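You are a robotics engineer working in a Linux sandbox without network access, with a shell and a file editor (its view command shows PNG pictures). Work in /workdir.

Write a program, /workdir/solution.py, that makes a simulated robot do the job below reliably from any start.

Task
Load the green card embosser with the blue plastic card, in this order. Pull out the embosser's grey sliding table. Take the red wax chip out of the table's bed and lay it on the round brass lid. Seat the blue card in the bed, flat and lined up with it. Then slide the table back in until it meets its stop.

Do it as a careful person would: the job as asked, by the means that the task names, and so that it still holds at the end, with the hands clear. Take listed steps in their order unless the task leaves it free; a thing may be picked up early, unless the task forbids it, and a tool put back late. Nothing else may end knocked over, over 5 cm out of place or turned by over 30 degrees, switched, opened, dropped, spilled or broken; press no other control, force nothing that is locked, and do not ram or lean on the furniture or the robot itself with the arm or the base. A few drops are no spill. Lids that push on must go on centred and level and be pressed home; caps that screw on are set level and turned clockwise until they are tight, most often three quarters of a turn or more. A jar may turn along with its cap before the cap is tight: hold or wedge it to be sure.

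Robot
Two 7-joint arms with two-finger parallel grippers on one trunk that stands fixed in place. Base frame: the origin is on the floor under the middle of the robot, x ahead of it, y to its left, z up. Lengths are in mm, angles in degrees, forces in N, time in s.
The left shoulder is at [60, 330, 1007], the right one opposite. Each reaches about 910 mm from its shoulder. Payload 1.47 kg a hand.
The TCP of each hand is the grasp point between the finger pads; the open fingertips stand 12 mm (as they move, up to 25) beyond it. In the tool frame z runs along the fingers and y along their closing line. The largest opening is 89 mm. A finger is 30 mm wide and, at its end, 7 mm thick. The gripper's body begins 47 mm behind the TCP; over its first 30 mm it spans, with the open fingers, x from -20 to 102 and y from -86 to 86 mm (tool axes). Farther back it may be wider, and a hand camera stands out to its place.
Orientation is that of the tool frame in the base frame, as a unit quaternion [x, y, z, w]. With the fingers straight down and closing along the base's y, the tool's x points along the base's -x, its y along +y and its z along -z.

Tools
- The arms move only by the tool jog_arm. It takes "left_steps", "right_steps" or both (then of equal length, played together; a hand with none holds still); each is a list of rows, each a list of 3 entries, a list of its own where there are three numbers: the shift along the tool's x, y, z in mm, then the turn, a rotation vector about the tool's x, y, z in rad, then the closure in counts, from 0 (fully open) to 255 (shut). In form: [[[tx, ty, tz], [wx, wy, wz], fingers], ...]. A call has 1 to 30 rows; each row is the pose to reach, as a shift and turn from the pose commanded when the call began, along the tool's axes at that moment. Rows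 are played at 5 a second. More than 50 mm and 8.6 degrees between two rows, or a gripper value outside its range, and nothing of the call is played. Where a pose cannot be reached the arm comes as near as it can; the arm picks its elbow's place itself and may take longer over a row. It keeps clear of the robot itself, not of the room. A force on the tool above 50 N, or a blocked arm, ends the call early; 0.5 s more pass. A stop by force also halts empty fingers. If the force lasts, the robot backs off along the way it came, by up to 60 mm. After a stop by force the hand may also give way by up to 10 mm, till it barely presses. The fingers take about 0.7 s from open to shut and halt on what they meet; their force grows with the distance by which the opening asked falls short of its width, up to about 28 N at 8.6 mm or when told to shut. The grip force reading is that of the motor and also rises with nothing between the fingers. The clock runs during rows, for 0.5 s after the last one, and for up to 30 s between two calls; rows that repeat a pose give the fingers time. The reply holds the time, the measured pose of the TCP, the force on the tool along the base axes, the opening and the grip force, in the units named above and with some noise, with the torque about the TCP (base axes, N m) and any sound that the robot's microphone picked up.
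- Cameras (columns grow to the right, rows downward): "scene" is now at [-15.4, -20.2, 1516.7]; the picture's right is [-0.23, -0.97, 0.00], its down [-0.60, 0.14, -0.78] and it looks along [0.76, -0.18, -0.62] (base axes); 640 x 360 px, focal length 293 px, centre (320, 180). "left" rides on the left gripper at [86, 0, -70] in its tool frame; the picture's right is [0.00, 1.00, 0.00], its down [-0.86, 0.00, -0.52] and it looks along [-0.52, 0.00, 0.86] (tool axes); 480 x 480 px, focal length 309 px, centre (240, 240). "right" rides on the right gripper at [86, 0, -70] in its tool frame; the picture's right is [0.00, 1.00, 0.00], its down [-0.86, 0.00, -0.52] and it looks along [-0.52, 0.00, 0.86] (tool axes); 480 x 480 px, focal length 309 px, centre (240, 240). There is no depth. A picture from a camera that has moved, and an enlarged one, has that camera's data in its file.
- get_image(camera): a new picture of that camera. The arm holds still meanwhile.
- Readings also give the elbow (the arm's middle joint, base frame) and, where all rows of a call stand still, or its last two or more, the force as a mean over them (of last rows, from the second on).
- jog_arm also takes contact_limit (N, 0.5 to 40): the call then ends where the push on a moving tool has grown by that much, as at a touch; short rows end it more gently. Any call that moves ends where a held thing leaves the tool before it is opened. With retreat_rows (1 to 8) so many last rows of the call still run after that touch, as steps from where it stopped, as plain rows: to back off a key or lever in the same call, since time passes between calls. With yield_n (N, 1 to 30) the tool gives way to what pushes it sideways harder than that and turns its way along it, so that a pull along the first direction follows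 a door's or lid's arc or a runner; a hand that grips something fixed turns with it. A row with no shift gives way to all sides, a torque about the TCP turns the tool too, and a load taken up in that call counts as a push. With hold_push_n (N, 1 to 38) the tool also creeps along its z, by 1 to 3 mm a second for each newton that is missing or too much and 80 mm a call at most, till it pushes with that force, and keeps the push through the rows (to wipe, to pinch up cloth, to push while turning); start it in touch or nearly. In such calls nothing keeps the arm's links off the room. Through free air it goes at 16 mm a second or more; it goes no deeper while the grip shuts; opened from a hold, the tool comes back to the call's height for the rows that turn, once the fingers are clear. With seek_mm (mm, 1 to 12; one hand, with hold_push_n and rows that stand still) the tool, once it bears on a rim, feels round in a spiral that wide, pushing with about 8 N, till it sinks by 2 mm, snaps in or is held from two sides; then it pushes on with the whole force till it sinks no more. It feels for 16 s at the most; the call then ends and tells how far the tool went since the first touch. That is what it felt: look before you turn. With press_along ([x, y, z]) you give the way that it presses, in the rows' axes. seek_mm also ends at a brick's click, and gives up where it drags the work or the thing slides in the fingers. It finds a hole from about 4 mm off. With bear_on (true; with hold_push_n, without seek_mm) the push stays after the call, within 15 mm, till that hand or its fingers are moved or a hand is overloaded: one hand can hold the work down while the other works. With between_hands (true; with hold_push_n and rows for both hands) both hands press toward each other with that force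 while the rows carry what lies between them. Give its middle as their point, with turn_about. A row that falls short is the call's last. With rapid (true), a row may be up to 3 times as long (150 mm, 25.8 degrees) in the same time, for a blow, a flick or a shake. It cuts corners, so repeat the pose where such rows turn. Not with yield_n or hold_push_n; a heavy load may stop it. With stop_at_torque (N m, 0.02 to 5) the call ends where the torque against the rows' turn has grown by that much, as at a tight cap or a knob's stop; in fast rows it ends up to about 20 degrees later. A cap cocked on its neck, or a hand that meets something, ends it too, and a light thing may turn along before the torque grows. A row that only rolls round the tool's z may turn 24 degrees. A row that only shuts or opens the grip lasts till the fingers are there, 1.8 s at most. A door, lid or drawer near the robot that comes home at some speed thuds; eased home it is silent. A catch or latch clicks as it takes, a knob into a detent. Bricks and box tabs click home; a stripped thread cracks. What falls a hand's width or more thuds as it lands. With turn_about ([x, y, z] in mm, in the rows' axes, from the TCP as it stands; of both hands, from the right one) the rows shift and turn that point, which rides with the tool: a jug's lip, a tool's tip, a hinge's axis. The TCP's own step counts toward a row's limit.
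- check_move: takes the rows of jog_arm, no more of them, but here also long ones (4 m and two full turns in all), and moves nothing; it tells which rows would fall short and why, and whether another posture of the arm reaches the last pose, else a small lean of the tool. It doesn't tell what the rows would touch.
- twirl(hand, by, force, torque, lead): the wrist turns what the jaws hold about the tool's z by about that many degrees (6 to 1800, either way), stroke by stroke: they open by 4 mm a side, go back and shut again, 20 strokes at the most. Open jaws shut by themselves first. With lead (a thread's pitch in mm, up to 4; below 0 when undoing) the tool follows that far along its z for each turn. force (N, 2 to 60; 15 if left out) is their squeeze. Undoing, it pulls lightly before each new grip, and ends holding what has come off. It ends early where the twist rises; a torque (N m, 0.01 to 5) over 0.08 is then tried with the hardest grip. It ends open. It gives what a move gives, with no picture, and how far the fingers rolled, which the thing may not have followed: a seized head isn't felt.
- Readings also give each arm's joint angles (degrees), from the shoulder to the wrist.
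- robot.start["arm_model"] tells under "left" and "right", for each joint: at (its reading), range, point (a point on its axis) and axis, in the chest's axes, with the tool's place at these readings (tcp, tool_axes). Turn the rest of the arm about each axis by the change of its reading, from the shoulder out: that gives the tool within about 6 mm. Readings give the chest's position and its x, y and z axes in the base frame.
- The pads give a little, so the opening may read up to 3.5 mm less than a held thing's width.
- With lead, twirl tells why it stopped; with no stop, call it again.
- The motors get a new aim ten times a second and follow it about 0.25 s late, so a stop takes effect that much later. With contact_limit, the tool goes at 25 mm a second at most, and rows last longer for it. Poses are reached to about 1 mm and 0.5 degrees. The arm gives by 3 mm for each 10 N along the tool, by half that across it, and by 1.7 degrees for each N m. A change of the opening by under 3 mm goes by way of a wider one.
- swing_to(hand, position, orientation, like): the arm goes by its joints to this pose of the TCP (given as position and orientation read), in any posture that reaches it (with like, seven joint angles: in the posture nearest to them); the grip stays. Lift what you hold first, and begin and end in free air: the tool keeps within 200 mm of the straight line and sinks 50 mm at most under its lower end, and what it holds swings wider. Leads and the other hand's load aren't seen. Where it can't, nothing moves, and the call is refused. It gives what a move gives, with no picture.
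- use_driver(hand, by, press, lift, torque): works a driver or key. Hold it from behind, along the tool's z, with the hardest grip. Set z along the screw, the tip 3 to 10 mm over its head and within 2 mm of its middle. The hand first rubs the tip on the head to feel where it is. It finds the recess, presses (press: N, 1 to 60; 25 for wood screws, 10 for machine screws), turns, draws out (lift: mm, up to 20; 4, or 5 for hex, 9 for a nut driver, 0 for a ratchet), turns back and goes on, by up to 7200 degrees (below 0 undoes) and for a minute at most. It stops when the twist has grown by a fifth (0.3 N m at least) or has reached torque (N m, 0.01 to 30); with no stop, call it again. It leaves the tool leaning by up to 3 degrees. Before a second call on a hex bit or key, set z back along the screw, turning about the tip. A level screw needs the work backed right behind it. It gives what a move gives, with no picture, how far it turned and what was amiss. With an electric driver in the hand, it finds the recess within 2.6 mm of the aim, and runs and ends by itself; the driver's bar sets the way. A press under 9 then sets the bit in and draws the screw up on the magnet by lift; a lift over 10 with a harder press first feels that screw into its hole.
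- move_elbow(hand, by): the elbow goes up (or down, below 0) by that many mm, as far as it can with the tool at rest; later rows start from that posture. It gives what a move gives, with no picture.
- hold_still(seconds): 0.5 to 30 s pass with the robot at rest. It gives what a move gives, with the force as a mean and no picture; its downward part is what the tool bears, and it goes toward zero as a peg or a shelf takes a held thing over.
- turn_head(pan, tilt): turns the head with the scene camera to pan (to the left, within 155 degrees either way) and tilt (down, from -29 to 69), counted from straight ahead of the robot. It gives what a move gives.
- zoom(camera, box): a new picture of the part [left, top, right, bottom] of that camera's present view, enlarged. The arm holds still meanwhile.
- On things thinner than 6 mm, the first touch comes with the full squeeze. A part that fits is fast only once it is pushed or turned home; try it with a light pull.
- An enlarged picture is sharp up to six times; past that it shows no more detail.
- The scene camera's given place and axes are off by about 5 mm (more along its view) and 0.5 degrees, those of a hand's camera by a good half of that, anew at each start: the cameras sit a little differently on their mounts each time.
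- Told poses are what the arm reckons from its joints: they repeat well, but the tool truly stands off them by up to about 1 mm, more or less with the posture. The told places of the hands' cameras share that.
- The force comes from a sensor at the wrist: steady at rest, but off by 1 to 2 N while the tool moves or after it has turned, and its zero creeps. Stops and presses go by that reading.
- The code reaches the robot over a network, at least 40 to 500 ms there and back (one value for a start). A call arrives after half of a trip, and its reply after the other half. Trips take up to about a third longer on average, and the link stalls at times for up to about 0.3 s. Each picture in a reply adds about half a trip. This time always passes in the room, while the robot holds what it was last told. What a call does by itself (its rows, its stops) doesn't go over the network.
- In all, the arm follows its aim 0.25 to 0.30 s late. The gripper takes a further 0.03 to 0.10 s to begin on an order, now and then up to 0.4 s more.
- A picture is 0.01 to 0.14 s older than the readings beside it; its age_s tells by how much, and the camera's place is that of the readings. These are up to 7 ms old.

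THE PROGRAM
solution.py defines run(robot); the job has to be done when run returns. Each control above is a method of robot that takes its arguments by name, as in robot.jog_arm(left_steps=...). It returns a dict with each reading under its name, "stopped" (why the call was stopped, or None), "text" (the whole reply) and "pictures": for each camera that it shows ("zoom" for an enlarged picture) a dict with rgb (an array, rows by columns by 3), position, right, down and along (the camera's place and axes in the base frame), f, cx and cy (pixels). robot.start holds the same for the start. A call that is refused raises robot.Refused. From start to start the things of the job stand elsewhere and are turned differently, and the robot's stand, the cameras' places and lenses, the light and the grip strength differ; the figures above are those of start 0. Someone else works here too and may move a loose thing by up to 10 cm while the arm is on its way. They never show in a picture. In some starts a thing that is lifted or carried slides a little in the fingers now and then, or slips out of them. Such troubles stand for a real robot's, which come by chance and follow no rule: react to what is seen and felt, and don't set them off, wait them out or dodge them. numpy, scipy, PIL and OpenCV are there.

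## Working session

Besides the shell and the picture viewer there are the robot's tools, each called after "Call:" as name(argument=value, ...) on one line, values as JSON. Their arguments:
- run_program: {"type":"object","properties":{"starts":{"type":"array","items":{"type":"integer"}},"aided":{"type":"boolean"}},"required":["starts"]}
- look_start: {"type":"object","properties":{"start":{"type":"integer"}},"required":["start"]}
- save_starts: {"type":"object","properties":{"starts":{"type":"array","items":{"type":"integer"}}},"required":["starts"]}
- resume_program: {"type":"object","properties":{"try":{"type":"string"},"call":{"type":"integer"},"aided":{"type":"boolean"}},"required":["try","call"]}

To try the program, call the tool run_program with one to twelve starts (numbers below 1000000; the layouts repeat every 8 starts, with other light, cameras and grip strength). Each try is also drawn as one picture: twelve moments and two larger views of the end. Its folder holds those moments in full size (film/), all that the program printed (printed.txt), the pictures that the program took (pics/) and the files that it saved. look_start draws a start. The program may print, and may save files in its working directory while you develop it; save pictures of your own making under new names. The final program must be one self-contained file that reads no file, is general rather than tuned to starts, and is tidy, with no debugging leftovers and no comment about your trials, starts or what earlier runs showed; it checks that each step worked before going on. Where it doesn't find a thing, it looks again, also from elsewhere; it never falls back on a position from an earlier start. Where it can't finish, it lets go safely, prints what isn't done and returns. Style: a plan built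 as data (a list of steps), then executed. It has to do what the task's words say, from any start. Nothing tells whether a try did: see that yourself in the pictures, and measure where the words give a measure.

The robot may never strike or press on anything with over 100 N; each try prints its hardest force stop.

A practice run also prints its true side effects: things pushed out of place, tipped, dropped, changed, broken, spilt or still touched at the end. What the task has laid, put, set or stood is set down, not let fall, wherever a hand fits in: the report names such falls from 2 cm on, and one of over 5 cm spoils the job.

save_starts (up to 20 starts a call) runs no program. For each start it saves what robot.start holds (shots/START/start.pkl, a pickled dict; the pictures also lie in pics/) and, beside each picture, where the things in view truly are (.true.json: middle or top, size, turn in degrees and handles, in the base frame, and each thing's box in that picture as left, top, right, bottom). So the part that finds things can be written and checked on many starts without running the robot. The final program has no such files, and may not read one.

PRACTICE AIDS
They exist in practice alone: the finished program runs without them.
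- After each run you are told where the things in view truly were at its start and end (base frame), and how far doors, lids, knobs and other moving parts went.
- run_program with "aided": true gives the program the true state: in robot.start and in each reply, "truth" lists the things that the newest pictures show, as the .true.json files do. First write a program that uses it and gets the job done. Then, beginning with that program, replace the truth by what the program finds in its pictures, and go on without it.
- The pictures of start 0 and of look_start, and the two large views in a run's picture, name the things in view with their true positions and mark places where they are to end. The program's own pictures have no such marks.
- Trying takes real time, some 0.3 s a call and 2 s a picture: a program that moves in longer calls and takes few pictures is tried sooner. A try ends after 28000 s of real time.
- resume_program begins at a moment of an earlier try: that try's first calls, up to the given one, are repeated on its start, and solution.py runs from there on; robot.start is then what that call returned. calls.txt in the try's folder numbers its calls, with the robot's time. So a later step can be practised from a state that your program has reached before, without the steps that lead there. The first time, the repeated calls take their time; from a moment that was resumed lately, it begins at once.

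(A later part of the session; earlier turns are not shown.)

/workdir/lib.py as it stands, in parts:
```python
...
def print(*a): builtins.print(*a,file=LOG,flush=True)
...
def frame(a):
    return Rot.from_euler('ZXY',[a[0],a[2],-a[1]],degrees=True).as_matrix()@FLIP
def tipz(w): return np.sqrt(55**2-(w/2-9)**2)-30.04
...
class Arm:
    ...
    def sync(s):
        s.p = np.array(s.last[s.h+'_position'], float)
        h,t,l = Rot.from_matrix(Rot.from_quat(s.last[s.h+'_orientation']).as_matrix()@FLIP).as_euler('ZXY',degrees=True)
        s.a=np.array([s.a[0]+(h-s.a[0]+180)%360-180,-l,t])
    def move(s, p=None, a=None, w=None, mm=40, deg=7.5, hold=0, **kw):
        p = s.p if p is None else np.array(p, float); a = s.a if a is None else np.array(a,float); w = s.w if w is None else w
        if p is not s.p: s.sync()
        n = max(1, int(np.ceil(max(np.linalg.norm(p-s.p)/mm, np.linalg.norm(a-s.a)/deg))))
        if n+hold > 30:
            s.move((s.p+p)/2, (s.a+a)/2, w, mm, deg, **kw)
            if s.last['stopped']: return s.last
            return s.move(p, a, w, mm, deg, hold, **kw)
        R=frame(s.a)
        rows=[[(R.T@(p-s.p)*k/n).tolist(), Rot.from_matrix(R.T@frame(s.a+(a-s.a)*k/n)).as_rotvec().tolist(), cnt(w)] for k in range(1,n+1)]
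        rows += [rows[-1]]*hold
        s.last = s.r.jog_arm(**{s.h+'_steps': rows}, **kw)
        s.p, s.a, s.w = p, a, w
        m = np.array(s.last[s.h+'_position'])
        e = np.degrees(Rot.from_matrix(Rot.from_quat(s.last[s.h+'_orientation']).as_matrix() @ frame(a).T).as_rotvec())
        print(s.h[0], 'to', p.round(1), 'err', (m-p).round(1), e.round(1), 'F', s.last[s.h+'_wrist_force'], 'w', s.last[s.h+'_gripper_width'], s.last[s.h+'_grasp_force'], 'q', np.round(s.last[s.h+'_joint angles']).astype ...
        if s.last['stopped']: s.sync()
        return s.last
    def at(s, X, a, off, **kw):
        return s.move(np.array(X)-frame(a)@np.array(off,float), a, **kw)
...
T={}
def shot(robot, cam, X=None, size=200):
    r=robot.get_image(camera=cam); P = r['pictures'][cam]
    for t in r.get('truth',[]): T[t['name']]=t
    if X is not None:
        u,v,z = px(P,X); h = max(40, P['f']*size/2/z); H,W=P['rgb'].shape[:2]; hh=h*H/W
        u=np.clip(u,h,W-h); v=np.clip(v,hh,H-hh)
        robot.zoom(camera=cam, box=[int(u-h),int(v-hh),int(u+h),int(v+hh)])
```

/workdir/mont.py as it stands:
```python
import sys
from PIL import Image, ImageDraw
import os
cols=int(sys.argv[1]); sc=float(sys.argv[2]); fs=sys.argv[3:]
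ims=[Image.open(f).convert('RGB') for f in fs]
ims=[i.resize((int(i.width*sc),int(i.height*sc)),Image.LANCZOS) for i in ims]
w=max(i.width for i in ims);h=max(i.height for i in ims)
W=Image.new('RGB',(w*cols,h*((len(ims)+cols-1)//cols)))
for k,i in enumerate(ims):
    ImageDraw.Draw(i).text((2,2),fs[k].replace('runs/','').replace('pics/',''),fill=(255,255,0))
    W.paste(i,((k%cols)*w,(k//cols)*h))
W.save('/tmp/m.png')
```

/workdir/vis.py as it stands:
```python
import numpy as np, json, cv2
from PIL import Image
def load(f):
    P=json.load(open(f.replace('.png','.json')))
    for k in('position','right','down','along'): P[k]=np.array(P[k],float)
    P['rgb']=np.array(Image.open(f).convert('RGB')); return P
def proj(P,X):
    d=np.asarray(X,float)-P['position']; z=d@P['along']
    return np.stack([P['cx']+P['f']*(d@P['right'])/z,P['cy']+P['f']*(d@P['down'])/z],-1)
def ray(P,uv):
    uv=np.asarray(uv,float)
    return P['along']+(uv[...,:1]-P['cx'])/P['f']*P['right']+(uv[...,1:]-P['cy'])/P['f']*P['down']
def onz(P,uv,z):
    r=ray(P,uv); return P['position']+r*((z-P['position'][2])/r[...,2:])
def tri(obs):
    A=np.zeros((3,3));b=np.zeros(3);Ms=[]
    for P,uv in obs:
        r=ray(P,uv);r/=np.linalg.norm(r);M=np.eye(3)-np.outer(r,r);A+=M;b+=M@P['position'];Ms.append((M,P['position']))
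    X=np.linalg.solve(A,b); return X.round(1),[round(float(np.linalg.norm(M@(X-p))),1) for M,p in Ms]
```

```bash
cd /workdir; ls runs/006_start8; sed -e 's/the force on the tool changed.*got/CONTACT/' -e 's/  */ /g' runs/006_start8/log.txt | sed -n '/to \[ 7.* -80/,$p' | head -16 | cut -c1-330;  A=($(ls runs/006_start8/pics/*.png)); python3 mont.py 3 0.8 ${A[21]} ${A[24]} ${A[25]}
```

```text
calls.txt
film
film.png
log.txt
pics
printed.txt
solution.py
l to [ 708.3 -80. 1030.5] err [0.9 1.1 1. ] [ 0. -0.1 -0.4] F [-0.5, -0.4, 0.3] w 88.3 0.1 q [ 36 39 2 64 -31 49 52] t 76.9 
 TRUE {'name': 'prepaid gift card', 'centre': [710.0, -80.0, 924.0], 'yaw': 0.0, 'tilt': 0}
l to [708.3 -80. 970.5] err [-0.5 -1.2 -0.1] [0.1 0.1 0.4] F [-0.1, 0.2, -0.2] w 66.5 0.0 q [ 37 41 0 70 -34 42 57] t 79.9 
l to [708.3 -80. 945. ] err [0.1 0.1 0.8] [-0. -0. -0.3] F [-0.1, 0.0, -0.1] w 66.5 0.0 q [ 37 42 -1 73 -35 38 59] t 82.0 
l to [708.3 -80. 945. ] err [0.1 0.2 0.7] [-0. -0. -0.3] F [0.1, 0.3, -0.1] w 58.3 0.0 q [ 37 42 -1 73 -35 38 59] t 83.2 
l to [708.3 -80. 945. ] err [-0.1 -0.2 0.9] [-0. -0. -0.3] F [-0.2, 0.1, -0.2] w 54.0 16.9 q [ 37 42 -1 73 -35 38 59] t 85.3 
 TRUE {'name': 'prepaid gift card', 'centre': [710.0, -80.0, 924.0], 'yaw': 0.0, 'tilt': 0}
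l to [708.3 -80. 980.5] err [-0.1 0.4 -0.6] [-0. -0. -0.3] F [0.2, 0.0, 0.1] w 54.0 16.4 q [ 37 40 0 70 -33 42 56] t 87.5 
 TRUE {'name': 'prepaid gift card', 'centre': [710.0, -80.0, 959.0], 'yaw': 0.0, 'tilt': 0}
l to [669.5 171.7 984.9] err [ 19.9 -141.9 -0.5] [-3.1 5.3 50.1] F [-1.0, 0.3, 1.7] w 50.9 0.1 q [ -1 25 28 102 -15 18 -8] t 90.3 stopped in row 8 (left hand): the held thing left the tool; the commanded pose is now the measured one 
l to [719.5 171.7 969.9] err [ 0.1 0.9 -3.2] [-0.3 0.5 0.3] F [-0.1, -0.1, 0.3] w 48.0 0.2 q [-38 49 62 83 -7 51 -84] t 94.0 
 TRUE {'name': 'prepaid gift card', 'centre': [701.0, 13.0, 916.0], 'yaw': 3.0, 'tilt': 21}
l to [725. 171.7 960.5] err [0.4 0. 0.3] [ 0.1 -0.4 0.1] F [0.1, 0.0, 0.3] w 48.0 0.1 q [-28 55 57 65 -7 69 -79] t 95.9 
l to [725. 171.7 947.5] err [ 0.3 -0.2 3.6] [ 0.1 0.2 -0.1] F [-0.3, -0.3, 0.5] w 48.0 0.1 q [-28 56 56 66 -7 68 -79] t 98.3 stopped in row 7 (left hand): CONTACT 
 TRUE {'name': 'prepaid gift card', 'centre': [701.0, 13.0, 916.0], 'yaw': 3.0, 'tilt': 21}
l to [725.3 171.5 951.8] err [ 0. 0.9 -0.7] [-0. -0. -0.] F [-0.1, -0.3, -0.1] w 48.0 0.1 q [-28 56 56 65 -7 68 -79] t 101.7 
```

View /tmp/m.png

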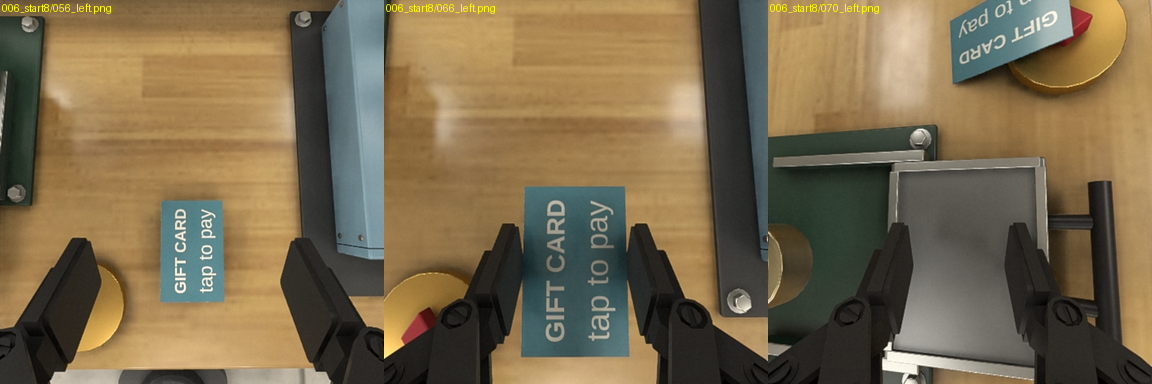

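Call:
save_starts(starts=[16,17,18,19,20,21,22,23,24,25,26,27,28,29,30,31,32,33,34,35])

```text
shots/16: start.pkl, pics/000_scene.true.json, pics/000_right.true.json, pics/000_left.true.json
shots/17: start.pkl, pics/000_scene.true.json, pics/000_right.true.json, pics/000_left.true.json
shots/18: start.pkl, pics/000_scene.true.json, pics/000_right.true.json, pics/000_left.true.json
shots/19: start.pkl, pics/000_scene.true.json, pics/000_right.true.json, pics/000_left.true.json
shots/20: start.pkl, pics/000_scene.true.json, pics/000_right.true.json, pics/000_left.true.json
shots/21: start.pkl, pics/000_scene.true.json, pics/000_right.true.json, pics/000_left.true.json
shots/22: start.pkl, pics/000_scene.true.json, pics/000_right.true.json, pics/000_left.true.json
shots/23: start.pkl, pics/000_scene.true.json, pics/000_right.true.json, pics/000_left.true.json
shots/24: start.pkl, pics/000_scene.true.json, pics/000_right.true.json, pics/000_left.true.json
shots/25: start.pkl, pics/000_scene.true.json, pics/000_right.true.json, pics/000_left.true.json
shots/26: start.pkl, pics/000_scene.true.json, pics/000_right.true.json, pics/000_left.true.json
shots/27: start.pkl, pics/000_scene.true.json, pics/000_right.true.json, pics/000_left.true.json
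shots/28: start.pkl, pics/000_scene.true.json, pics/000_right.true.json, pics/000_left.true.json
shots/29: start.pkl, pics/000_scene.true.json, pics/000_right.true.json, pics/000_left.true.json
shots/30: start.pkl, pics/000_scene.true.json, pics/000_right.true.json, pics/000_left.true.json
shots/31: start.pkl, pics/000_scene.true.json, pics/000_right.true.json, pics/000_left.true.json
shots/32: start.pkl, pics/000_scene.true.json, pics/000_right.true.json, pics/000_left.true.json
shots/33: start.pkl, pics/000_scene.true.json, pics/000_right.true.json, pics/000_left.true.json
shots/34: start.pkl, pics/000_scene.true.json, pics/000_right.true.json, pics/000_left.true.json
shots/35: start.pkl, pics/000_scene.true.json, pics/000_right.true.json, pics/000_left.true.json
```

```bash
cd /workdir; cat > stats.py <<'E'
from vis import *
import glob,re,colorsys,collections
ES={0:(820,170),2:(870,20),3:(870,20)}
def Eof(s): return np.array([*ES.get(s%8,(770,120)),924.])
if __name__=='__main__':
  out=collections.defaultdict(list)
  pts=dict(card=[-110,-228,1],card2=[-110,-272,1],lid=[-160,-150,-13],chip=[-4,0,13],plate=[0,-82,-19],plate2=[80,-55,-19],head=[10,0,170],lab=[-70,-400,22],wood=[-30,-170,-24],bed=[-20,-35,0])
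  fs=glob.glob('shots/*/pics/*.png')+[f for f in glob.glob('runs/00[56]*/pics/*.png') if int(f.split('/')[-1][:3])<14]
  for f in fs:
    s=int(re.search(r'(?:shots/|start)(\d+)',f).group(1));P=load(f);H,W=P['rgb'].shape[:2]
    for n,o in pts.items():
        u,v=proj(P,Eof(s)+o).astype(int)
        if 2<u<W-2 and 2<v<H-2:
            r=4 if n in('card','card2','chip','plate') else 1
            c=P['rgb'][max(v-r,0):v+r+1,max(u-r,0):u+r+1].reshape(-1,3).astype(float)+1
            key={'card':(c[:,2]-c[:,0]),'card2':(c[:,2]-c[:,0]),'chip':c[:,0]+c[:,2]-2*c[:,1],'plate':c[:,1]-c[:,0]}.get(n)
            if key is not None: c=c[np.argsort(-key)[:10]]
            c=np.median(c,0); h,sa,va=colorsys.rgb_to_hsv(*c); out[n].append((h*360,sa,va))
  for n,v in out.items():
    v=np.array(v); 
    if n=='chip': v[:,0]=(v[:,0]+180)%360-180
    m=np.median(v[v[:,1]>.15,0]); k=(abs(v[:,0]-m)<45)&(v[:,1]>.1)
    print(n,k.sum(),len(v),*[np.percentile(v[k,i],[0,5,50,95,100]).round(2 if i==1 else 0) for i in range(3)])
E
python3 stats.py; python3 mont.py 4 0.5 shots/{16..35}/pics/000_scene.png
```

```text
card 113 151 [164. 176. 188. 194. 198.] [0.13 0.21 0.34 0.4  0.45] [ 57. 107. 137. 188. 210.]
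card2 131 142 [169. 175. 187. 194. 197.] [0.12 0.2  0.31 0.39 0.43] [ 64.  98. 140. 187. 232.]
lid 151 156 [ 8. 24. 36. 40. 42.] [0.11 0.15 0.63 0.67 0.72] [ 27.  46. 127. 196. 241.]
chip 166 166 [-8. -4. -2. 36. 38.] [0.12 0.16 0.69 0.78 0.8 ] [ 21.  38. 108. 158. 182.]
plate 165 166 [ 77.  84. 118. 137. 162.] [0.11 0.16 0.22 0.27 0.3 ] [ 40.  46.  64.  89. 119.]
plate2 122 166 [ 31.  32.  50. 109. 114.] [0.11 0.12 0.18 0.25 0.44] [ 39.  47.  72. 175. 232.]
head 56 63 [ 97. 101. 120. 136. 138.] [0.14 0.17 0.21 0.24 0.25] [ 55.  62.  77.  97. 104.]
lab 59 96 [184. 189. 201. 207. 207.] [0.12 0.14 0.2  0.27 0.28] [ 67. 115. 156. 202. 214.]
wood 150 156 [17. 25. 34. 37. 44.] [0.1  0.12 0.5  0.56 0.68] [ 34.  50. 163. 221. 256.]
bed 133 166 [15. 22. 33. 43. 72.] [0.1  0.11 0.16 0.23 0.41] [ 32.  43.  72. 110. 146.]
```

View /tmp/m.png

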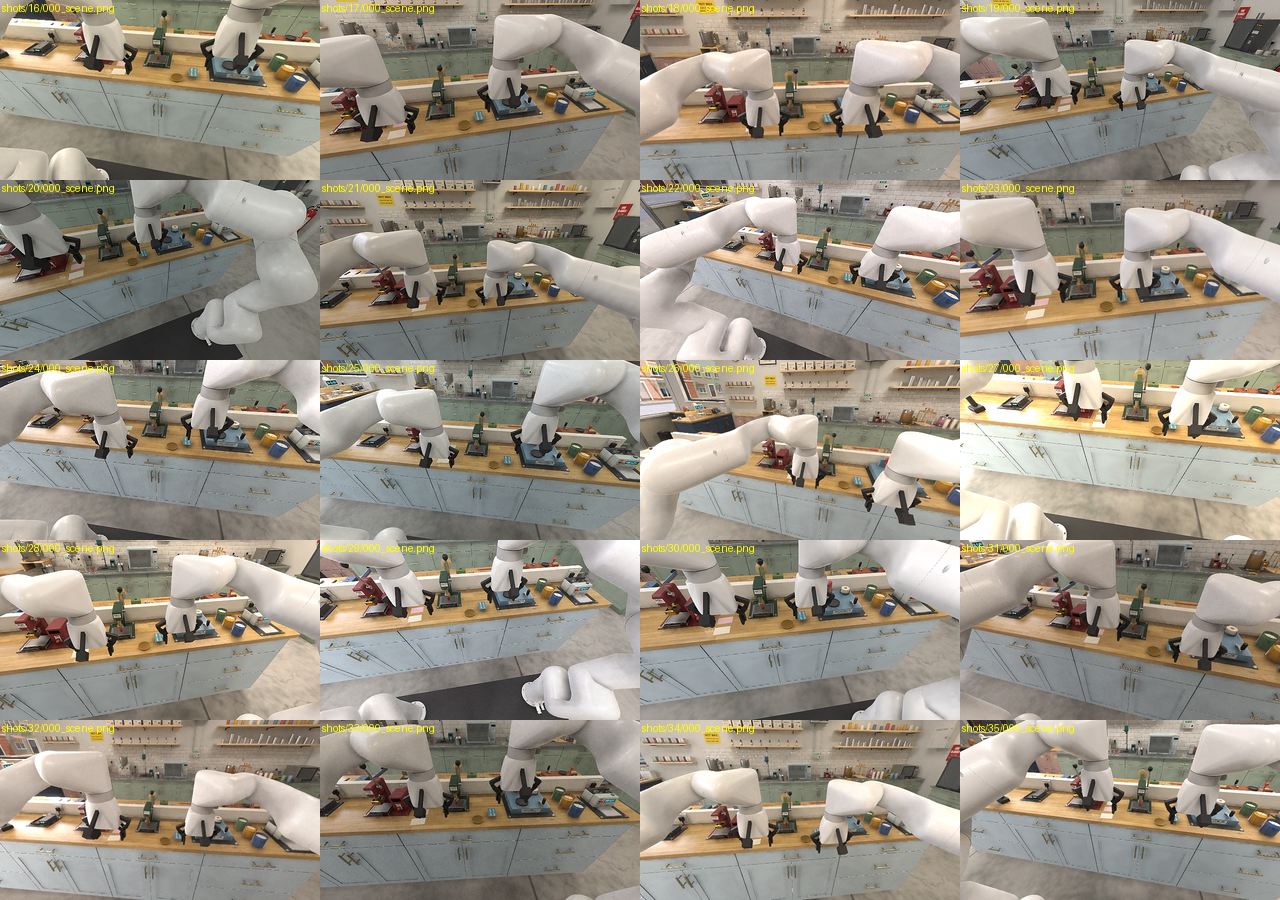

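```bash
cd /workdir; cat > cal.py <<'E'
# offline: fit camera mount errors + embosser dimensions to pictures with known truth
import glob,re,pickle
from vis import *
from stats import Eof
from scipy.ndimage import map_coordinates, gaussian_filter1d
from scipy.optimize import least_squares
from scipy.spatial.transform import Rotation as Rot
D=dict(px0=-70,px1=125,py=93,pz=-19,hx=-77,hz=2,hr=5.5,hy=45,rx=47,ry=59,rz=3)
keys=list(D)
def cam(P,e):
    A=np.array([P['right'],P['down'],P['along']]); return P['position']+A.T@e[:3], Rot.from_rotvec(np.radians(e[3:])).as_matrix()@A
def pj(P,e,X):
    o,A=cam(P,e); d=(X-o)@A.T; return d[...,:2]/d[...,2:]*P['f']+[P['cx']-.5,P['cy']-.5]
def segs(d,o,s,kind):
    d=dict(zip(keys,d)); S=[]
    if kind=='card':
        c=np.array([-110,-250,.8]); q=[c+[a*42.8,b*27,0] for a,b in[(1,1),(1,-1),(-1,-1),(-1,1)]]
        return np.array([(q[i],q[i-1]) for i in range(4)])
    zf=d['pz'] if o[0]>d['px0'] else -24
    for g in(1,-1):
        S+=[((-60,g*d['py'],d['pz']),(115,g*d['py'],d['pz'])),((d['px0'],g*66,zf),(d['px0'],g*90,zf)),((d['px1'],g*66,d['pz']),(d['px1'],g*74,d['pz']))]
        S+=[((-s-40,g*d['ry'],d['rz']),(-s+40,g*d['ry'],d['rz']))]
        c=np.array([d['hx']-s,0,d['hz']]); v=c-o; v[1]=0; v/=np.linalg.norm(v); n=np.array([v[2],0,-v[0]])*d['hr']*g
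        if s>0 or n[0]<0: S+=[(c+n+[0,28,0],c+n+[0,44,0]),(c+n-[0,28,0],c+n-[0,44,0])]
        S+=[(c+[-3,g*d['hy'],4],c+[0,g*d['hy'],5])]
    if s>0: S+=[((d['rx']-s,-50,d['rz']),(d['rx']-s,50,d['rz']))]
    return np.array(S,float)
t=np.linspace(.08,.92,10)[None,:,None]
def pts(S): return (S[:,:1]*(1-t)+S[:,1:]*t).reshape(-1,3), np.repeat(S[:,1]-S[:,0],10,0)
if __name__=='__main__':
  obs=[];cams=[]
  for r in sorted(glob.glob('runs/006*')):
    s=int(re.search(r'start(\d+)',r).group(1));E=Eof(s); fs=sorted(glob.glob(r+'/pics/*.png'))
    zs=[i for i,f in enumerate(fs) if 'zoom' in f]
    for zi,sl,kind in[(1,0,'e'),(2,95,'e'),(4,0,'card'),(6,0,'e')]:
        key=(r,fs[zs[zi]-1].split('_')[-1][:-4])
        if key not in cams: cams.append(key)
        for f in fs[zs[zi]-1:zs[zi]+1]: obs.append((load(f),cams.index(key),E,sl,kind))
  x=np.r_[list(D.values()),np.zeros(6*len(cams))]; n0=len(D)
  for span in(6,3,1.5,1):
    M=[]
    for P,ci,E,sl,kind in obs:
        e=x[n0+6*ci:n0+6*ci+6]; X,T=pts(segs(x[:n0],P['position']-E,sl,kind)); X=X+E
        p=pj(P,e,X); tt=pj(P,e,X+T*.01)-p; tt/=np.linalg.norm(tt,axis=1)[:,None]; n=tt[:,::-1]*[1,-1]
        sc=P['f']/((X-P['position'])@P['along']).mean(); off=np.arange(-span*sc-1,span*sc+1,.25)
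        q=p[:,None]+off[None,:,None]*n[:,None]
        g=np.sqrt(sum(gaussian_filter1d(map_coordinates(P['rgb'][...,c].astype(float),[q[...,1],q[...,0]],order=1),3,order=1)**2 for c in range(3)))
        k=g.argmax(1); ok=(p>8).all(1)&(p<472).all(1)&(k>0)&(k<len(off)-1)
        M.append((q[np.arange(len(k)),k],n*ok[:,None]/sc))
    def res(x):
        out=[(x[:n0]-list(D.values()))/10,(x[n0:].reshape(-1,6)/[8,8,8,1,1,1]).ravel()]
        for (P,ci,E,sl,kind),(q,n) in zip(obs,M):
            X,_=pts(segs(x[:n0],P['position']-E,sl,kind)); out.append(((pj(P,x[n0+6*ci:n0+6*ci+6],X+E)-q)*n).sum(1))
        return np.concatenate(out)
    x=least_squares(res,x,loss='cauchy',f_scale=span/5,max_nfev=12).x; print(span,np.median(abs(res(x))))
  print(dict(zip(keys,x[:n0].round(2).tolist())))
  for c,e in zip(cams,x[n0:].reshape(-1,6)): print(c,e.round(2))
  pickle.dump(dict(zip(cams,x[n0:].reshape(-1,6))),open('cams.pkl','wb'))
E
time python3 cal.py
python3 - <<'E'
from PIL import Image
import glob
W=Image.new('RGB',(1500,1000))
for k,s in enumerate((1,5,6)):
    f=sorted(glob.glob(f'/workdir/runs/006_start{s}/pics/*_left.png'))[2]
    im=Image.open(f); W.paste(im.crop((45,280,145,380)).resize((500,500),Image.BICUBIC),(k*500,0)); W.paste(im.crop((335,280,435,380)).resize((500,500),Image.BICUBIC),(k*500,500))
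W.save('/tmp/m.png')
E
```

```text
6 0.27363582549093796
3 0.18341103908138814
1.5 0.15536523037587602
1 0.14794976842176036
{'px0': -62.06, 'px1': 126.52, 'py': 94.11, 'pz': -16.81, 'hx': -76.95, 'hz': 2.79, 'hr': 5.75, 'hy': 45.07, 'rx': 49.33, 'ry': 61.29, 'rz': 1.77}
('runs/006_start1', 'left') [ 2.66  3.8  -2.13 -0.09  0.1   0.1 ]
('runs/006_start3', 'left') [ 1.01 -1.41 -1.42 -0.45 -0.01  0.03]
('runs/006_start3', 'right') [ 0.02 -1.92 -9.58 -0.03  0.02  0.27]
('runs/006_start5', 'left') [-0.88  1.59 -0.53 -0.59 -0.12 -0.1 ]
('runs/006_start6', 'left') [-0.37 -2.26 -0.21 -0.38 -0.02  0.31]
('runs/006_start7', 'left') [ 0.82  1.24  4.22 -0.16  0.31  0.19]
('runs/006_start8', 'left') [ 0.16 -3.07 -3.37  0.5  -0.19  0.06]
real	0m15.427s
user	0m16.449s
sys	0m0.349s
```

View /tmp/m.png

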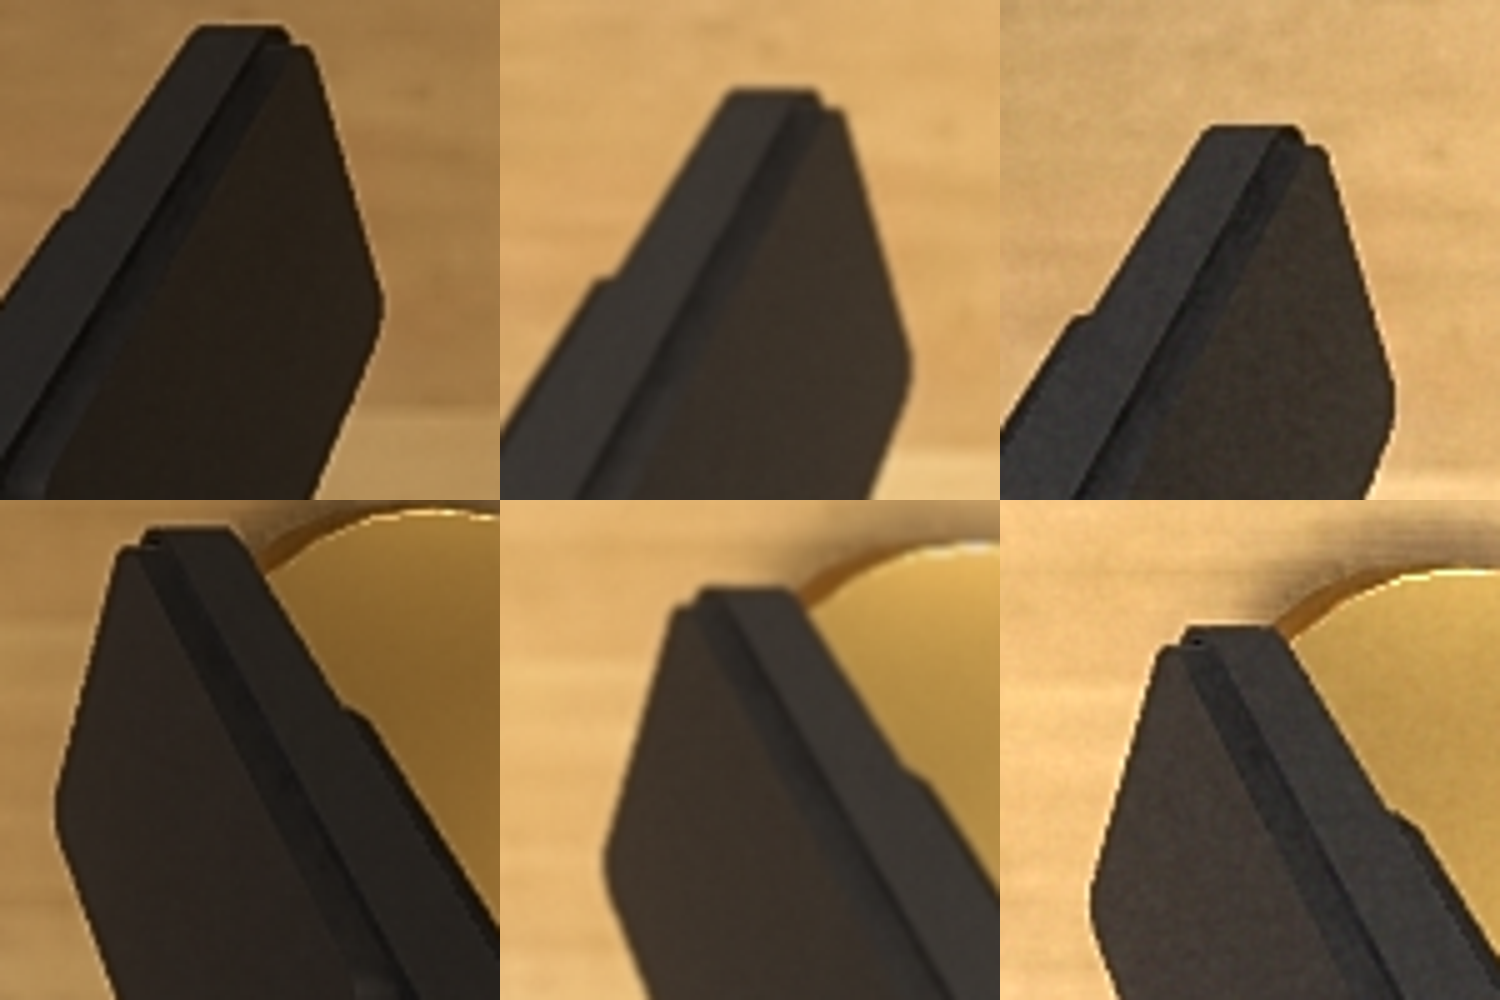

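```bash
cd /workdir; cat > ex2.py <<'E'
def run(robot):
    A = Arm(robot,'right')
    for t in robot.start['truth']: T[t['name']]=t
    E=np.array(T['card embosser bed']['top']); Z=np.array([0,0,1.])
    def show(n='prepaid gift card'):
        shot(robot,A.h); print('   TRUE',{k:v for k,v in T[n].items() if k in('centre','yaw','tilt','now')}); return np.array(T[n]['centre']),T[n]['yaw']
    A.move([480,-250,1150],[0,20,0])
    K=np.array(T['prepaid gift card']['centre'])
    a=[0,30,0]; off=[-15,0,tipz(54)]
    A.at(K+Z*60,a,off,w=66); A.at(K+Z*20,a,off,w=66)
    A.at(K-Z*5.5,a,off,mm=5,contact_limit=6); A.move(w=48,hold=2)
    A.at(K+Z*20,a,off,mm=10)
    D=K+[50,70,-24]
    A.at(D+Z*44,a,off); A.at(D+Z*2,a,off,mm=10); A.move(w=66,hold=1); A.at(D+Z*40,a,off)
    for lean,lift in((35,0.),(45,0),(20,0),(0,0),(35,1.),(35,-1.)):
        print('== lean',lean,lift)
        K,yaw=show(); K[2]=900; a=[yaw,lean,0]; off=[-15,0,tipz(60)]
        A.at(K+Z*30,a,off,w=60); A.at(K+Z*6,a,off,mm=10)
        A.at(K-Z*5,a,off,mm=1,contact_limit=2)
        if lift: A.move(A.p+Z*lift)
        A.move(hold=2)
        A.move(w=44,hold=3); show()
        A.move(A.p+Z*25,mm=5); show()
        A.move(A.p+[0,20,0],mm=20); A.move(A.p+[0,-20,0],mm=20)
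        A.move(A.p-Z*23,mm=5); A.move(w=66,hold=1); A.move(A.p+Z*40)
    print('== drag')
    K,yaw=show(); K[2]=901; a=[yaw,30,0]; off=[-15,0,tipz(30)]
    A.at(K+Z*30,a,off,w=30); A.at(K+Z*6,a,off,mm=10)
    A.at(K-Z*5,a,off,mm=1,contact_limit=2)
    A.move(A.p-Z*1.5,hold=2)
    X=A.p+frame(a)@off
    A.at(X+[-20,10,-1],[yaw+25,30,0],off,mm=3,deg=3); A.move(A.p+Z*40); show()
E
cat lib.py ex2.py > solution.py
```

```text
(no output)
```

Call:
run_program(starts=[5], aided=true)

```text
start 5: the program ran to its end; ended at 129 s after 105 calls; force stops 0; side effects: none; picture: runs/008_start5/film.png
truly, at the start (base frame, mm): card embosser table middle [765.0, 120.0, 917.0], slid to 0.0 (shut 0.0, open 95.0); dye chip middle [770.0, 120.0, 930.0], turned 0.0 degrees; brass lid middle [610.0, -30.0, 905.0], turned 0.0 degrees; prepaid gift card middle [660.0, -130.0, 924.0], turned 0.0 degrees; card embosser bed top [770.0, 120.0, 924.0], turned -90.0 degrees; blank gift card middle [620.0, 360.0, 900.0], turned -86.0 degrees; cork stopper middle [660.0, -130.0, 912.0], turned 0.0 degrees; card embosser lever middle [769.0, 78.0, 1154.0], turned to -0.0 degrees (shut 0.0, open 60.0)
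truly, at the end (base frame, mm): card embosser table middle [765.0, 120.0, 917.0], slid to 0.0 (shut 0.0, open 95.0); dye chip middle [770.0, 120.0, 930.0], turned 0.0 degrees; brass lid middle [610.0, -30.0, 905.0], turned 0.0 degrees; prepaid gift card middle [696.0, -38.0, 900.0], turned 14.0 degrees; card embosser bed top [770.0, 120.0, 924.0], turned -90.0 degrees; cork stopper middle [660.0, -130.0, 912.0], turned 0.0 degrees; card embosser ram middle [770.0, 120.0, 1003.0], slid to 0.0 (shut 0.0, open 35.0); card cupboard drawer middle [686.0, 87.0, 770.0], slid to 0.0 (shut 0.0, open 234.0); card embosser lever middle [769.0, 78.0, 1154.0], turned to -0.0 degrees (shut 0.0, open 60.0); jar labeller roller middle [841.0, -350.0, 1021.0], slid to 0.0 (shut 0.0, open 30.0); blank gift card middle [710.0, 360.0, 900.0], turned -86.0 degrees; blank gift card middle [620.0, 360.0, 900.0], turned -86.0 degrees; blank gift card middle [800.0, 360.0, 900.0], turned -86.0 degrees
truly, parts that move: card embosser table slides from 0 (shut) to 95 (open) mm: 0 at the start, 0 to 0 on the way, 0 at the end; card embosser lever turns from 0 (shut) to 60 (open) degrees: -0 at the start, -0 to -0 on the way, -0 at the end; jar labeller chuck turns from 0 (shut) to 360 (open) degrees: 0 at the start, 0 to 0 on the way, 0 at the end; jar labeller crank turns from 0 (shut) to 360 (open) degrees: 0 at the start, 0 to 0 on the way, 0 at the end; jar labeller wheel turns from 0 (shut) to 360 (open) degrees: -0 at the start, -0 to -0 on the way, -0 at the end; jar labeller roller slides from 0 (shut) to 30 (open) mm: 0 at the start, 0 to 0 on the way, 0 at the end; card embosser ram slides from 0 (shut) to 35 (open) mm: 0 at the start, 0 to 0 on the way, 0 at the end; card cupboard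 drawer slides from 0 (shut) to 234 (open) mm: 0 at the start, 0 to 0 on the way, 0 at the end
```

```bash
cd /workdir; sed -e 's/the force on the tool changed.*got/CONTACT/' -e 's/  */ /g' -e 's/q \[.*\] t/t/' -e 's/stopped in.*hand)//' runs/007_start5/log.txt | sed -n '/== lean/,$p' | grep -B1 -E "TRUE|==|CONTACT" | grep -v '^--' | cut -c1-150
```

```text
sed: can't read runs/007_start5/log.txt: No such file or directory
```

```bash
cd /workdir; sed -e 's/the force on the tool changed.*got/CONTACT/' -e 's/  */ /g' -e 's/q \[.*\] t/t/' -e 's/stopped in.*hand)//' runs/008_start5/log.txt | sed -n '/== lean/,$p' | grep -B1 -E "TRUE|CONTACT" | grep -v '^--' | cut -c1-130
```

```text
== lean 35 0.0
 TRUE {'centre': [709.0, -60.0, 900.0], 'yaw': 0.0, 'tilt': 0}
r to [709.4 -60. 931.6] err [-0.4 0.3 0.2] [-0. -0. 0.1] F [0.0, -0.3, -0.2] w 60.5 0.1 t 21.9 
r to [709.4 -60. 920.6] err [-0.5 -0.2 4.7] [-0. -0. -0.4] F [0.1, 0.0, 0.5] w 60.5 0.0 t 24.3 : CONTACT 
r to [708.9 -60.2 925.3] err [ 0.9 -0.5 3. ] [ 0.3 -0.3 -0. ] F [0.6, -0.4, 0.9] w 42.8 0.0 t 27.0 : the held thing left the tool;
 TRUE {'centre': [710.0, -56.0, 900.0], 'yaw': 0.0, 'tilt': 0}
r to [709.8 -60.7 953.3] err [-0.2 0.1 -0.3] [0. 0.1 0. ] F [0.0, 0.0, -0.2] w 44.0 0.0 t 28.8 
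 TRUE {'centre': [711.0, -56.0, 900.0], 'yaw': 0.0, 'tilt': 0}
== lean 45 0
 TRUE {'centre': [711.0, -56.0, 900.0], 'yaw': 0.0, 'tilt': 0}
r to [706.9 -56. 931.3] err [-0.8 0.2 -1.4] [-0. 0.1 0.1] F [0.2, -0.4, 0.1] w 59.9 0.1 t 37.4 
r to [706.9 -56. 920.3] err [0.6 0.6 5. ] [-0. 0.1 0.1] F [0.3, 0.2, 0.9] w 59.9 0.1 t 39.9 : CONTACT 
r to [707.5 -55.4 925.3] err [0.1 0.6 2.4] [ 0.1 -0. -0.6] F [0.2, 0.0, 1.1] w 44.0 0.0 t 42.5 : the held thing left the tool; the
 TRUE {'centre': [711.0, -50.0, 900.0], 'yaw': 2.0, 'tilt': 0}
r to [707.6 -54.8 952.7] err [ 0. -0.3 0.3] [-0. 0. 0.1] F [0.1, 0.0, -0.1] w 44.0 0.1 t 44.3 
 TRUE {'centre': [711.0, -50.0, 900.0], 'yaw': 2.0, 'tilt': 0}
== lean 20 0
 TRUE {'centre': [711.0, -50.0, 900.0], 'yaw': 2.0, 'tilt': 0}
r to [718. -49.8 930.7] err [-0.1 0.1 -0.6] [-0.2 -0. -0.4] F [-0.4, 1.4, -0.5] w 59.9 0.0 t 53.3 
r to [718. -49.8 919.7] err [-0.5 0.2 4.9] [ 0.2 -0.1 0.1] F [0.0, -0.2, 0.9] w 59.9 0.6 t 55.9 : CONTACT 
r to [717.5 -49.6 924.6] err [0.1 0.1 2.9] [ 0. -0.1 -0. ] F [-0.5, -0.6, 3.0] w 44.5 0.7 t 58.8 
 TRUE {'centre': [712.0, -51.0, 900.0], 'yaw': 1.0, 'tilt': 0}
r to [717.5 -49.6 949.6] err [-0.2 0. -3. ] [-0. 0.1 -0. ] F [-0.1, -0.2, -0.4] w 44.0 0.1 t 60.6 
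 TRUE {'centre': [712.0, -51.0, 900.0], 'yaw': 1.0, 'tilt': 0}
== lean 0 0
 TRUE {'centre': [712.0, -55.0, 900.0], 'yaw': 1.0, 'tilt': 0}
r to [727. -54.7 915.8] err [-6.4 -1.5 18.3] [ 0.1 -3.3 0.1] F [0.1, 0.1, -0.5] w 44.0 0.0 t 78.0 
 TRUE {'centre': [712.0, -55.0, 900.0], 'yaw': 1.0, 'tilt': 0}
r to [727. -54.7 940.8] err [-7.5 -1.5 -6.5] [ 0.4 -2.9 0.3] F [0.3, 0.2, 0.0] w 44.0 0.1 t 79.0 
 TRUE {'centre': [712.0, -55.0, 900.0], 'yaw': 1.0, 'tilt': 0}
== lean 35 1.0
 TRUE {'centre': [712.0, -55.0, 900.0], 'yaw': 1.0, 'tilt': 0}
r to [712.4 -55. 931.6] err [-0.5 0.3 -0.3] [0.1 0.5 0.1] F [0.8, -1.2, 0.2] w 59.9 0.1 t 87.0 
r to [712.4 -55. 920.6] err [-0.6 0.7 4.9] [ 0. -0. 0.1] F [0.1, -0.1, 0.6] w 60.5 0.4 t 89.5 : CONTACT 
r to [711.8 -54.3 926.5] err [0.4 0. 1.9] [-0. 0. -0.] F [-0.1, -0.3, 0.8] w 44.5 0.1 t 93.1 : the held thing left the tool; the c
 TRUE {'centre': [713.0, -50.0, 900.0], 'yaw': 2.0, 'tilt': 0}
r to [712.2 -54.3 953.4] err [ 0. 0.2 -0.3] [ 0.1 -0.1 0.1] F [0.1, 0.0, -0.2] w 44.0 0.1 t 94.9 
 TRUE {'centre': [713.0, -51.0, 900.0], 'yaw': 2.0, 'tilt': 0}
== lean 35 -1.0
 TRUE {'centre': [713.0, -51.0, 900.0], 'yaw': 2.0, 'tilt': 0}
r to [713.4 -51. 931.6] err [-0.1 -0.3 -0.2] [-0.2 0.2 0.1] F [0.2, -0.2, -0.1] w 59.9 0.0 t 104.1 
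r to [713.4 -51. 920.6] err [0.1 0.7 5. ] [0.3 0.1 0.1] F [0.3, 0.0, 0.8] w 60.5 0.5 t 106.5 : CONTACT 
r to [713.5 -50.3 924.6] err [ 0.6 -1.3 3.4] [ 0.4 -0.2 -0.1] F [-0.1, -0.5, 1.7] w 43.1 2.0 t 110.0 : the held thing left the too
 TRUE {'centre': [714.0, -46.0, 900.0], 'yaw': 3.0, 'tilt': 0}
r to [714.1 -51.6 953. ] err [-0.1 0.9 1.4] [-0. -0. 0.] F [0.0, 0.0, -0.2] w 43.7 0.1 t 112.6 
 TRUE {'centre': [714.0, -46.0, 900.0], 'yaw': 3.0, 'tilt': 0}
== drag
 TRUE {'centre': [714.0, -46.0, 900.0], 'yaw': 3.0, 'tilt': 0}
r to [714.7 -46. 935.8] err [-0.9 0.1 -0.7] [ 0.1 -0. 0. ] F [-0.4, 0.1, 0.0] w 29.7 0.1 t 121.1 
r to [714.7 -46. 924.8] err [-0.4 0.4 4.7] [ 0. -0.2 -0. ] F [0.3, 0.0, 0.7] w 29.7 0.0 t 123.7 : CONTACT 
r to [694.2 -35.3 967. ] err [-0.8 -0.5 -3.2] [0.2 0.1 0.2] F [0.1, -0.1, 0.3] w 29.7 0.2 t 128.4 
 TRUE {'centre': [696.0, -38.0, 900.0], 'yaw': 14.0, 'tilt': 0}
```

```bash
cd /workdir; sed -i "s/'w', s.last\[s.h+'_gripper_width'\]/'T', s.last[s.h+'_torque'], 'w', s.last[s.h+'_gripper_width']/" lib.py; python3 - <<'E'
s=open('ex2.py').read()
s=s.replace("D=K+[50,70,-24]","D=K+[-62,-5,-24]").replace("A.at(D+Z*44,a,off); A.at","A.at(D+Z*44,a,off,mm=15); A.at")
s=s[:s.index("    for lean,lift")]+'''    for lean,push,w in((0,6,50),(0,3,46),(10,6,50),(20,6,50),(35,6,51),(35,12,48),(35,3,52),(45,8,50)):
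        print('== lean',lean,push,w)
        K,yaw=show(); K[2]=900; a=[yaw,lean,0]; off=[-15 if lean else 0,0,tipz(59)]
        A.at(K+Z*30,a,off,w=59); A.at(K+Z*4,a,off,mm=10)
        A.at(K-Z*5,a,off,mm=1,contact_limit=2)
        A.move(hold=7,hold_push_n=push,press_along=(frame(a).T@-Z).tolist()); A.sync()
        A.move(hold=1)
        A.move(w=w,hold=3); show()
        A.move(A.p+Z*15,mm=3); show()
        A.move(A.p-Z*13,mm=5); A.move(w=66,hold=1); A.move(A.p+Z*40)
'''
open('ex2.py','w').write(s)
E
cat lib.py ex2.py > solution.py
cat > lg.sh <<'E'
sed -e 's/the force on the tool changed.*got/CONTACT/' -e 's/  */ /g' -e 's/q \[.*\] t [0-9.]*//' -e 's/stopped in.*hand)//' -e 's/the held thing.*/LEFT/' -e "s/^r to \[[^]]* \([0-9.]*\) *\] err/z \1 err/" $(ls -d runs/* | tail -1)/log.txt
E
```

```text
(no output)
```

Call:
run_program(starts=[5], aided=true)

```text
start 5: the program ran to its end; ended at 141 s after 114 calls; force stops 0; side effects: none; picture: runs/009_start5/film.png
truly, at the start (base frame, mm): card embosser table middle [765.0, 120.0, 917.0], slid to 0.0 (shut 0.0, open 95.0); dye chip middle [770.0, 120.0, 930.0], turned 0.0 degrees; brass lid middle [610.0, -30.0, 905.0], turned 0.0 degrees; prepaid gift card middle [660.0, -130.0, 924.0], turned 0.0 degrees; card embosser bed top [770.0, 120.0, 924.0], turned -90.0 degrees; blank gift card middle [620.0, 360.0, 900.0], turned -86.0 degrees; cork stopper middle [660.0, -130.0, 912.0], turned 0.0 degrees; card embosser lever middle [769.0, 78.0, 1154.0], turned to -0.0 degrees (shut 0.0, open 60.0)
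truly, at the end (base frame, mm): card embosser table middle [765.0, 120.0, 917.0], slid to 0.0 (shut 0.0, open 95.0); dye chip middle [770.0, 120.0, 930.0], turned 0.0 degrees; brass lid middle [610.0, -30.0, 905.0], turned 0.0 degrees; prepaid gift card middle [600.0, -140.0, 900.0], turned 0.0 degrees; card embosser bed top [770.0, 120.0, 924.0], turned -90.0 degrees; cork stopper middle [660.0, -130.0, 912.0], turned 0.0 degrees; jar labeller wheel middle [795.0, -350.0, 1000.0], turned to -0.0 degrees (shut 0.0, open 360.0); card embosser ram middle [770.0, 120.0, 1003.0], slid to 0.0 (shut 0.0, open 35.0); card cupboard drawer middle [686.0, 87.0, 770.0], slid to 0.0 (shut 0.0, open 234.0); jar labeller roller middle [841.0, -350.0, 1021.0], slid to 0.0 (shut 0.0, open 30.0); card embosser lever middle [769.0, 78.0, 1154.0], turned to -0.0 degrees (shut 0.0, open 60.0); jar label roll middle [840.0, -478.0, 972.0], turned 0.0 degrees; blank gift card middle [620.0, 360.0, 900.0], turned -86.0 degrees
truly, parts that move: card embosser table slides from 0 (shut) to 95 (open) mm: 0 at the start, 0 to 0 on the way, 0 at the end; card embosser lever turns from 0 (shut) to 60 (open) degrees: -0 at the start, -0 to -0 on the way, -0 at the end; jar labeller chuck turns from 0 (shut) to 360 (open) degrees: 0 at the start, 0 to 0 on the way, 0 at the end; jar labeller crank turns from 0 (shut) to 360 (open) degrees: 0 at the start, 0 to 0 on the way, 0 at the end; jar labeller wheel turns from 0 (shut) to 360 (open) degrees: -0 at the start, -0 to -0 on the way, -0 at the end; jar labeller roller slides from 0 (shut) to 30 (open) mm: 0 at the start, 0 to 0 on the way, 0 at the end; card embosser ram slides from 0 (shut) to 35 (open) mm: 0 at the start, 0 to 0 on the way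, 0 at the end; card cupboard drawer slides from 0 (shut) to 234 (open) mm: 0 at the start, 0 to 0 on the way, 0 at the end
```

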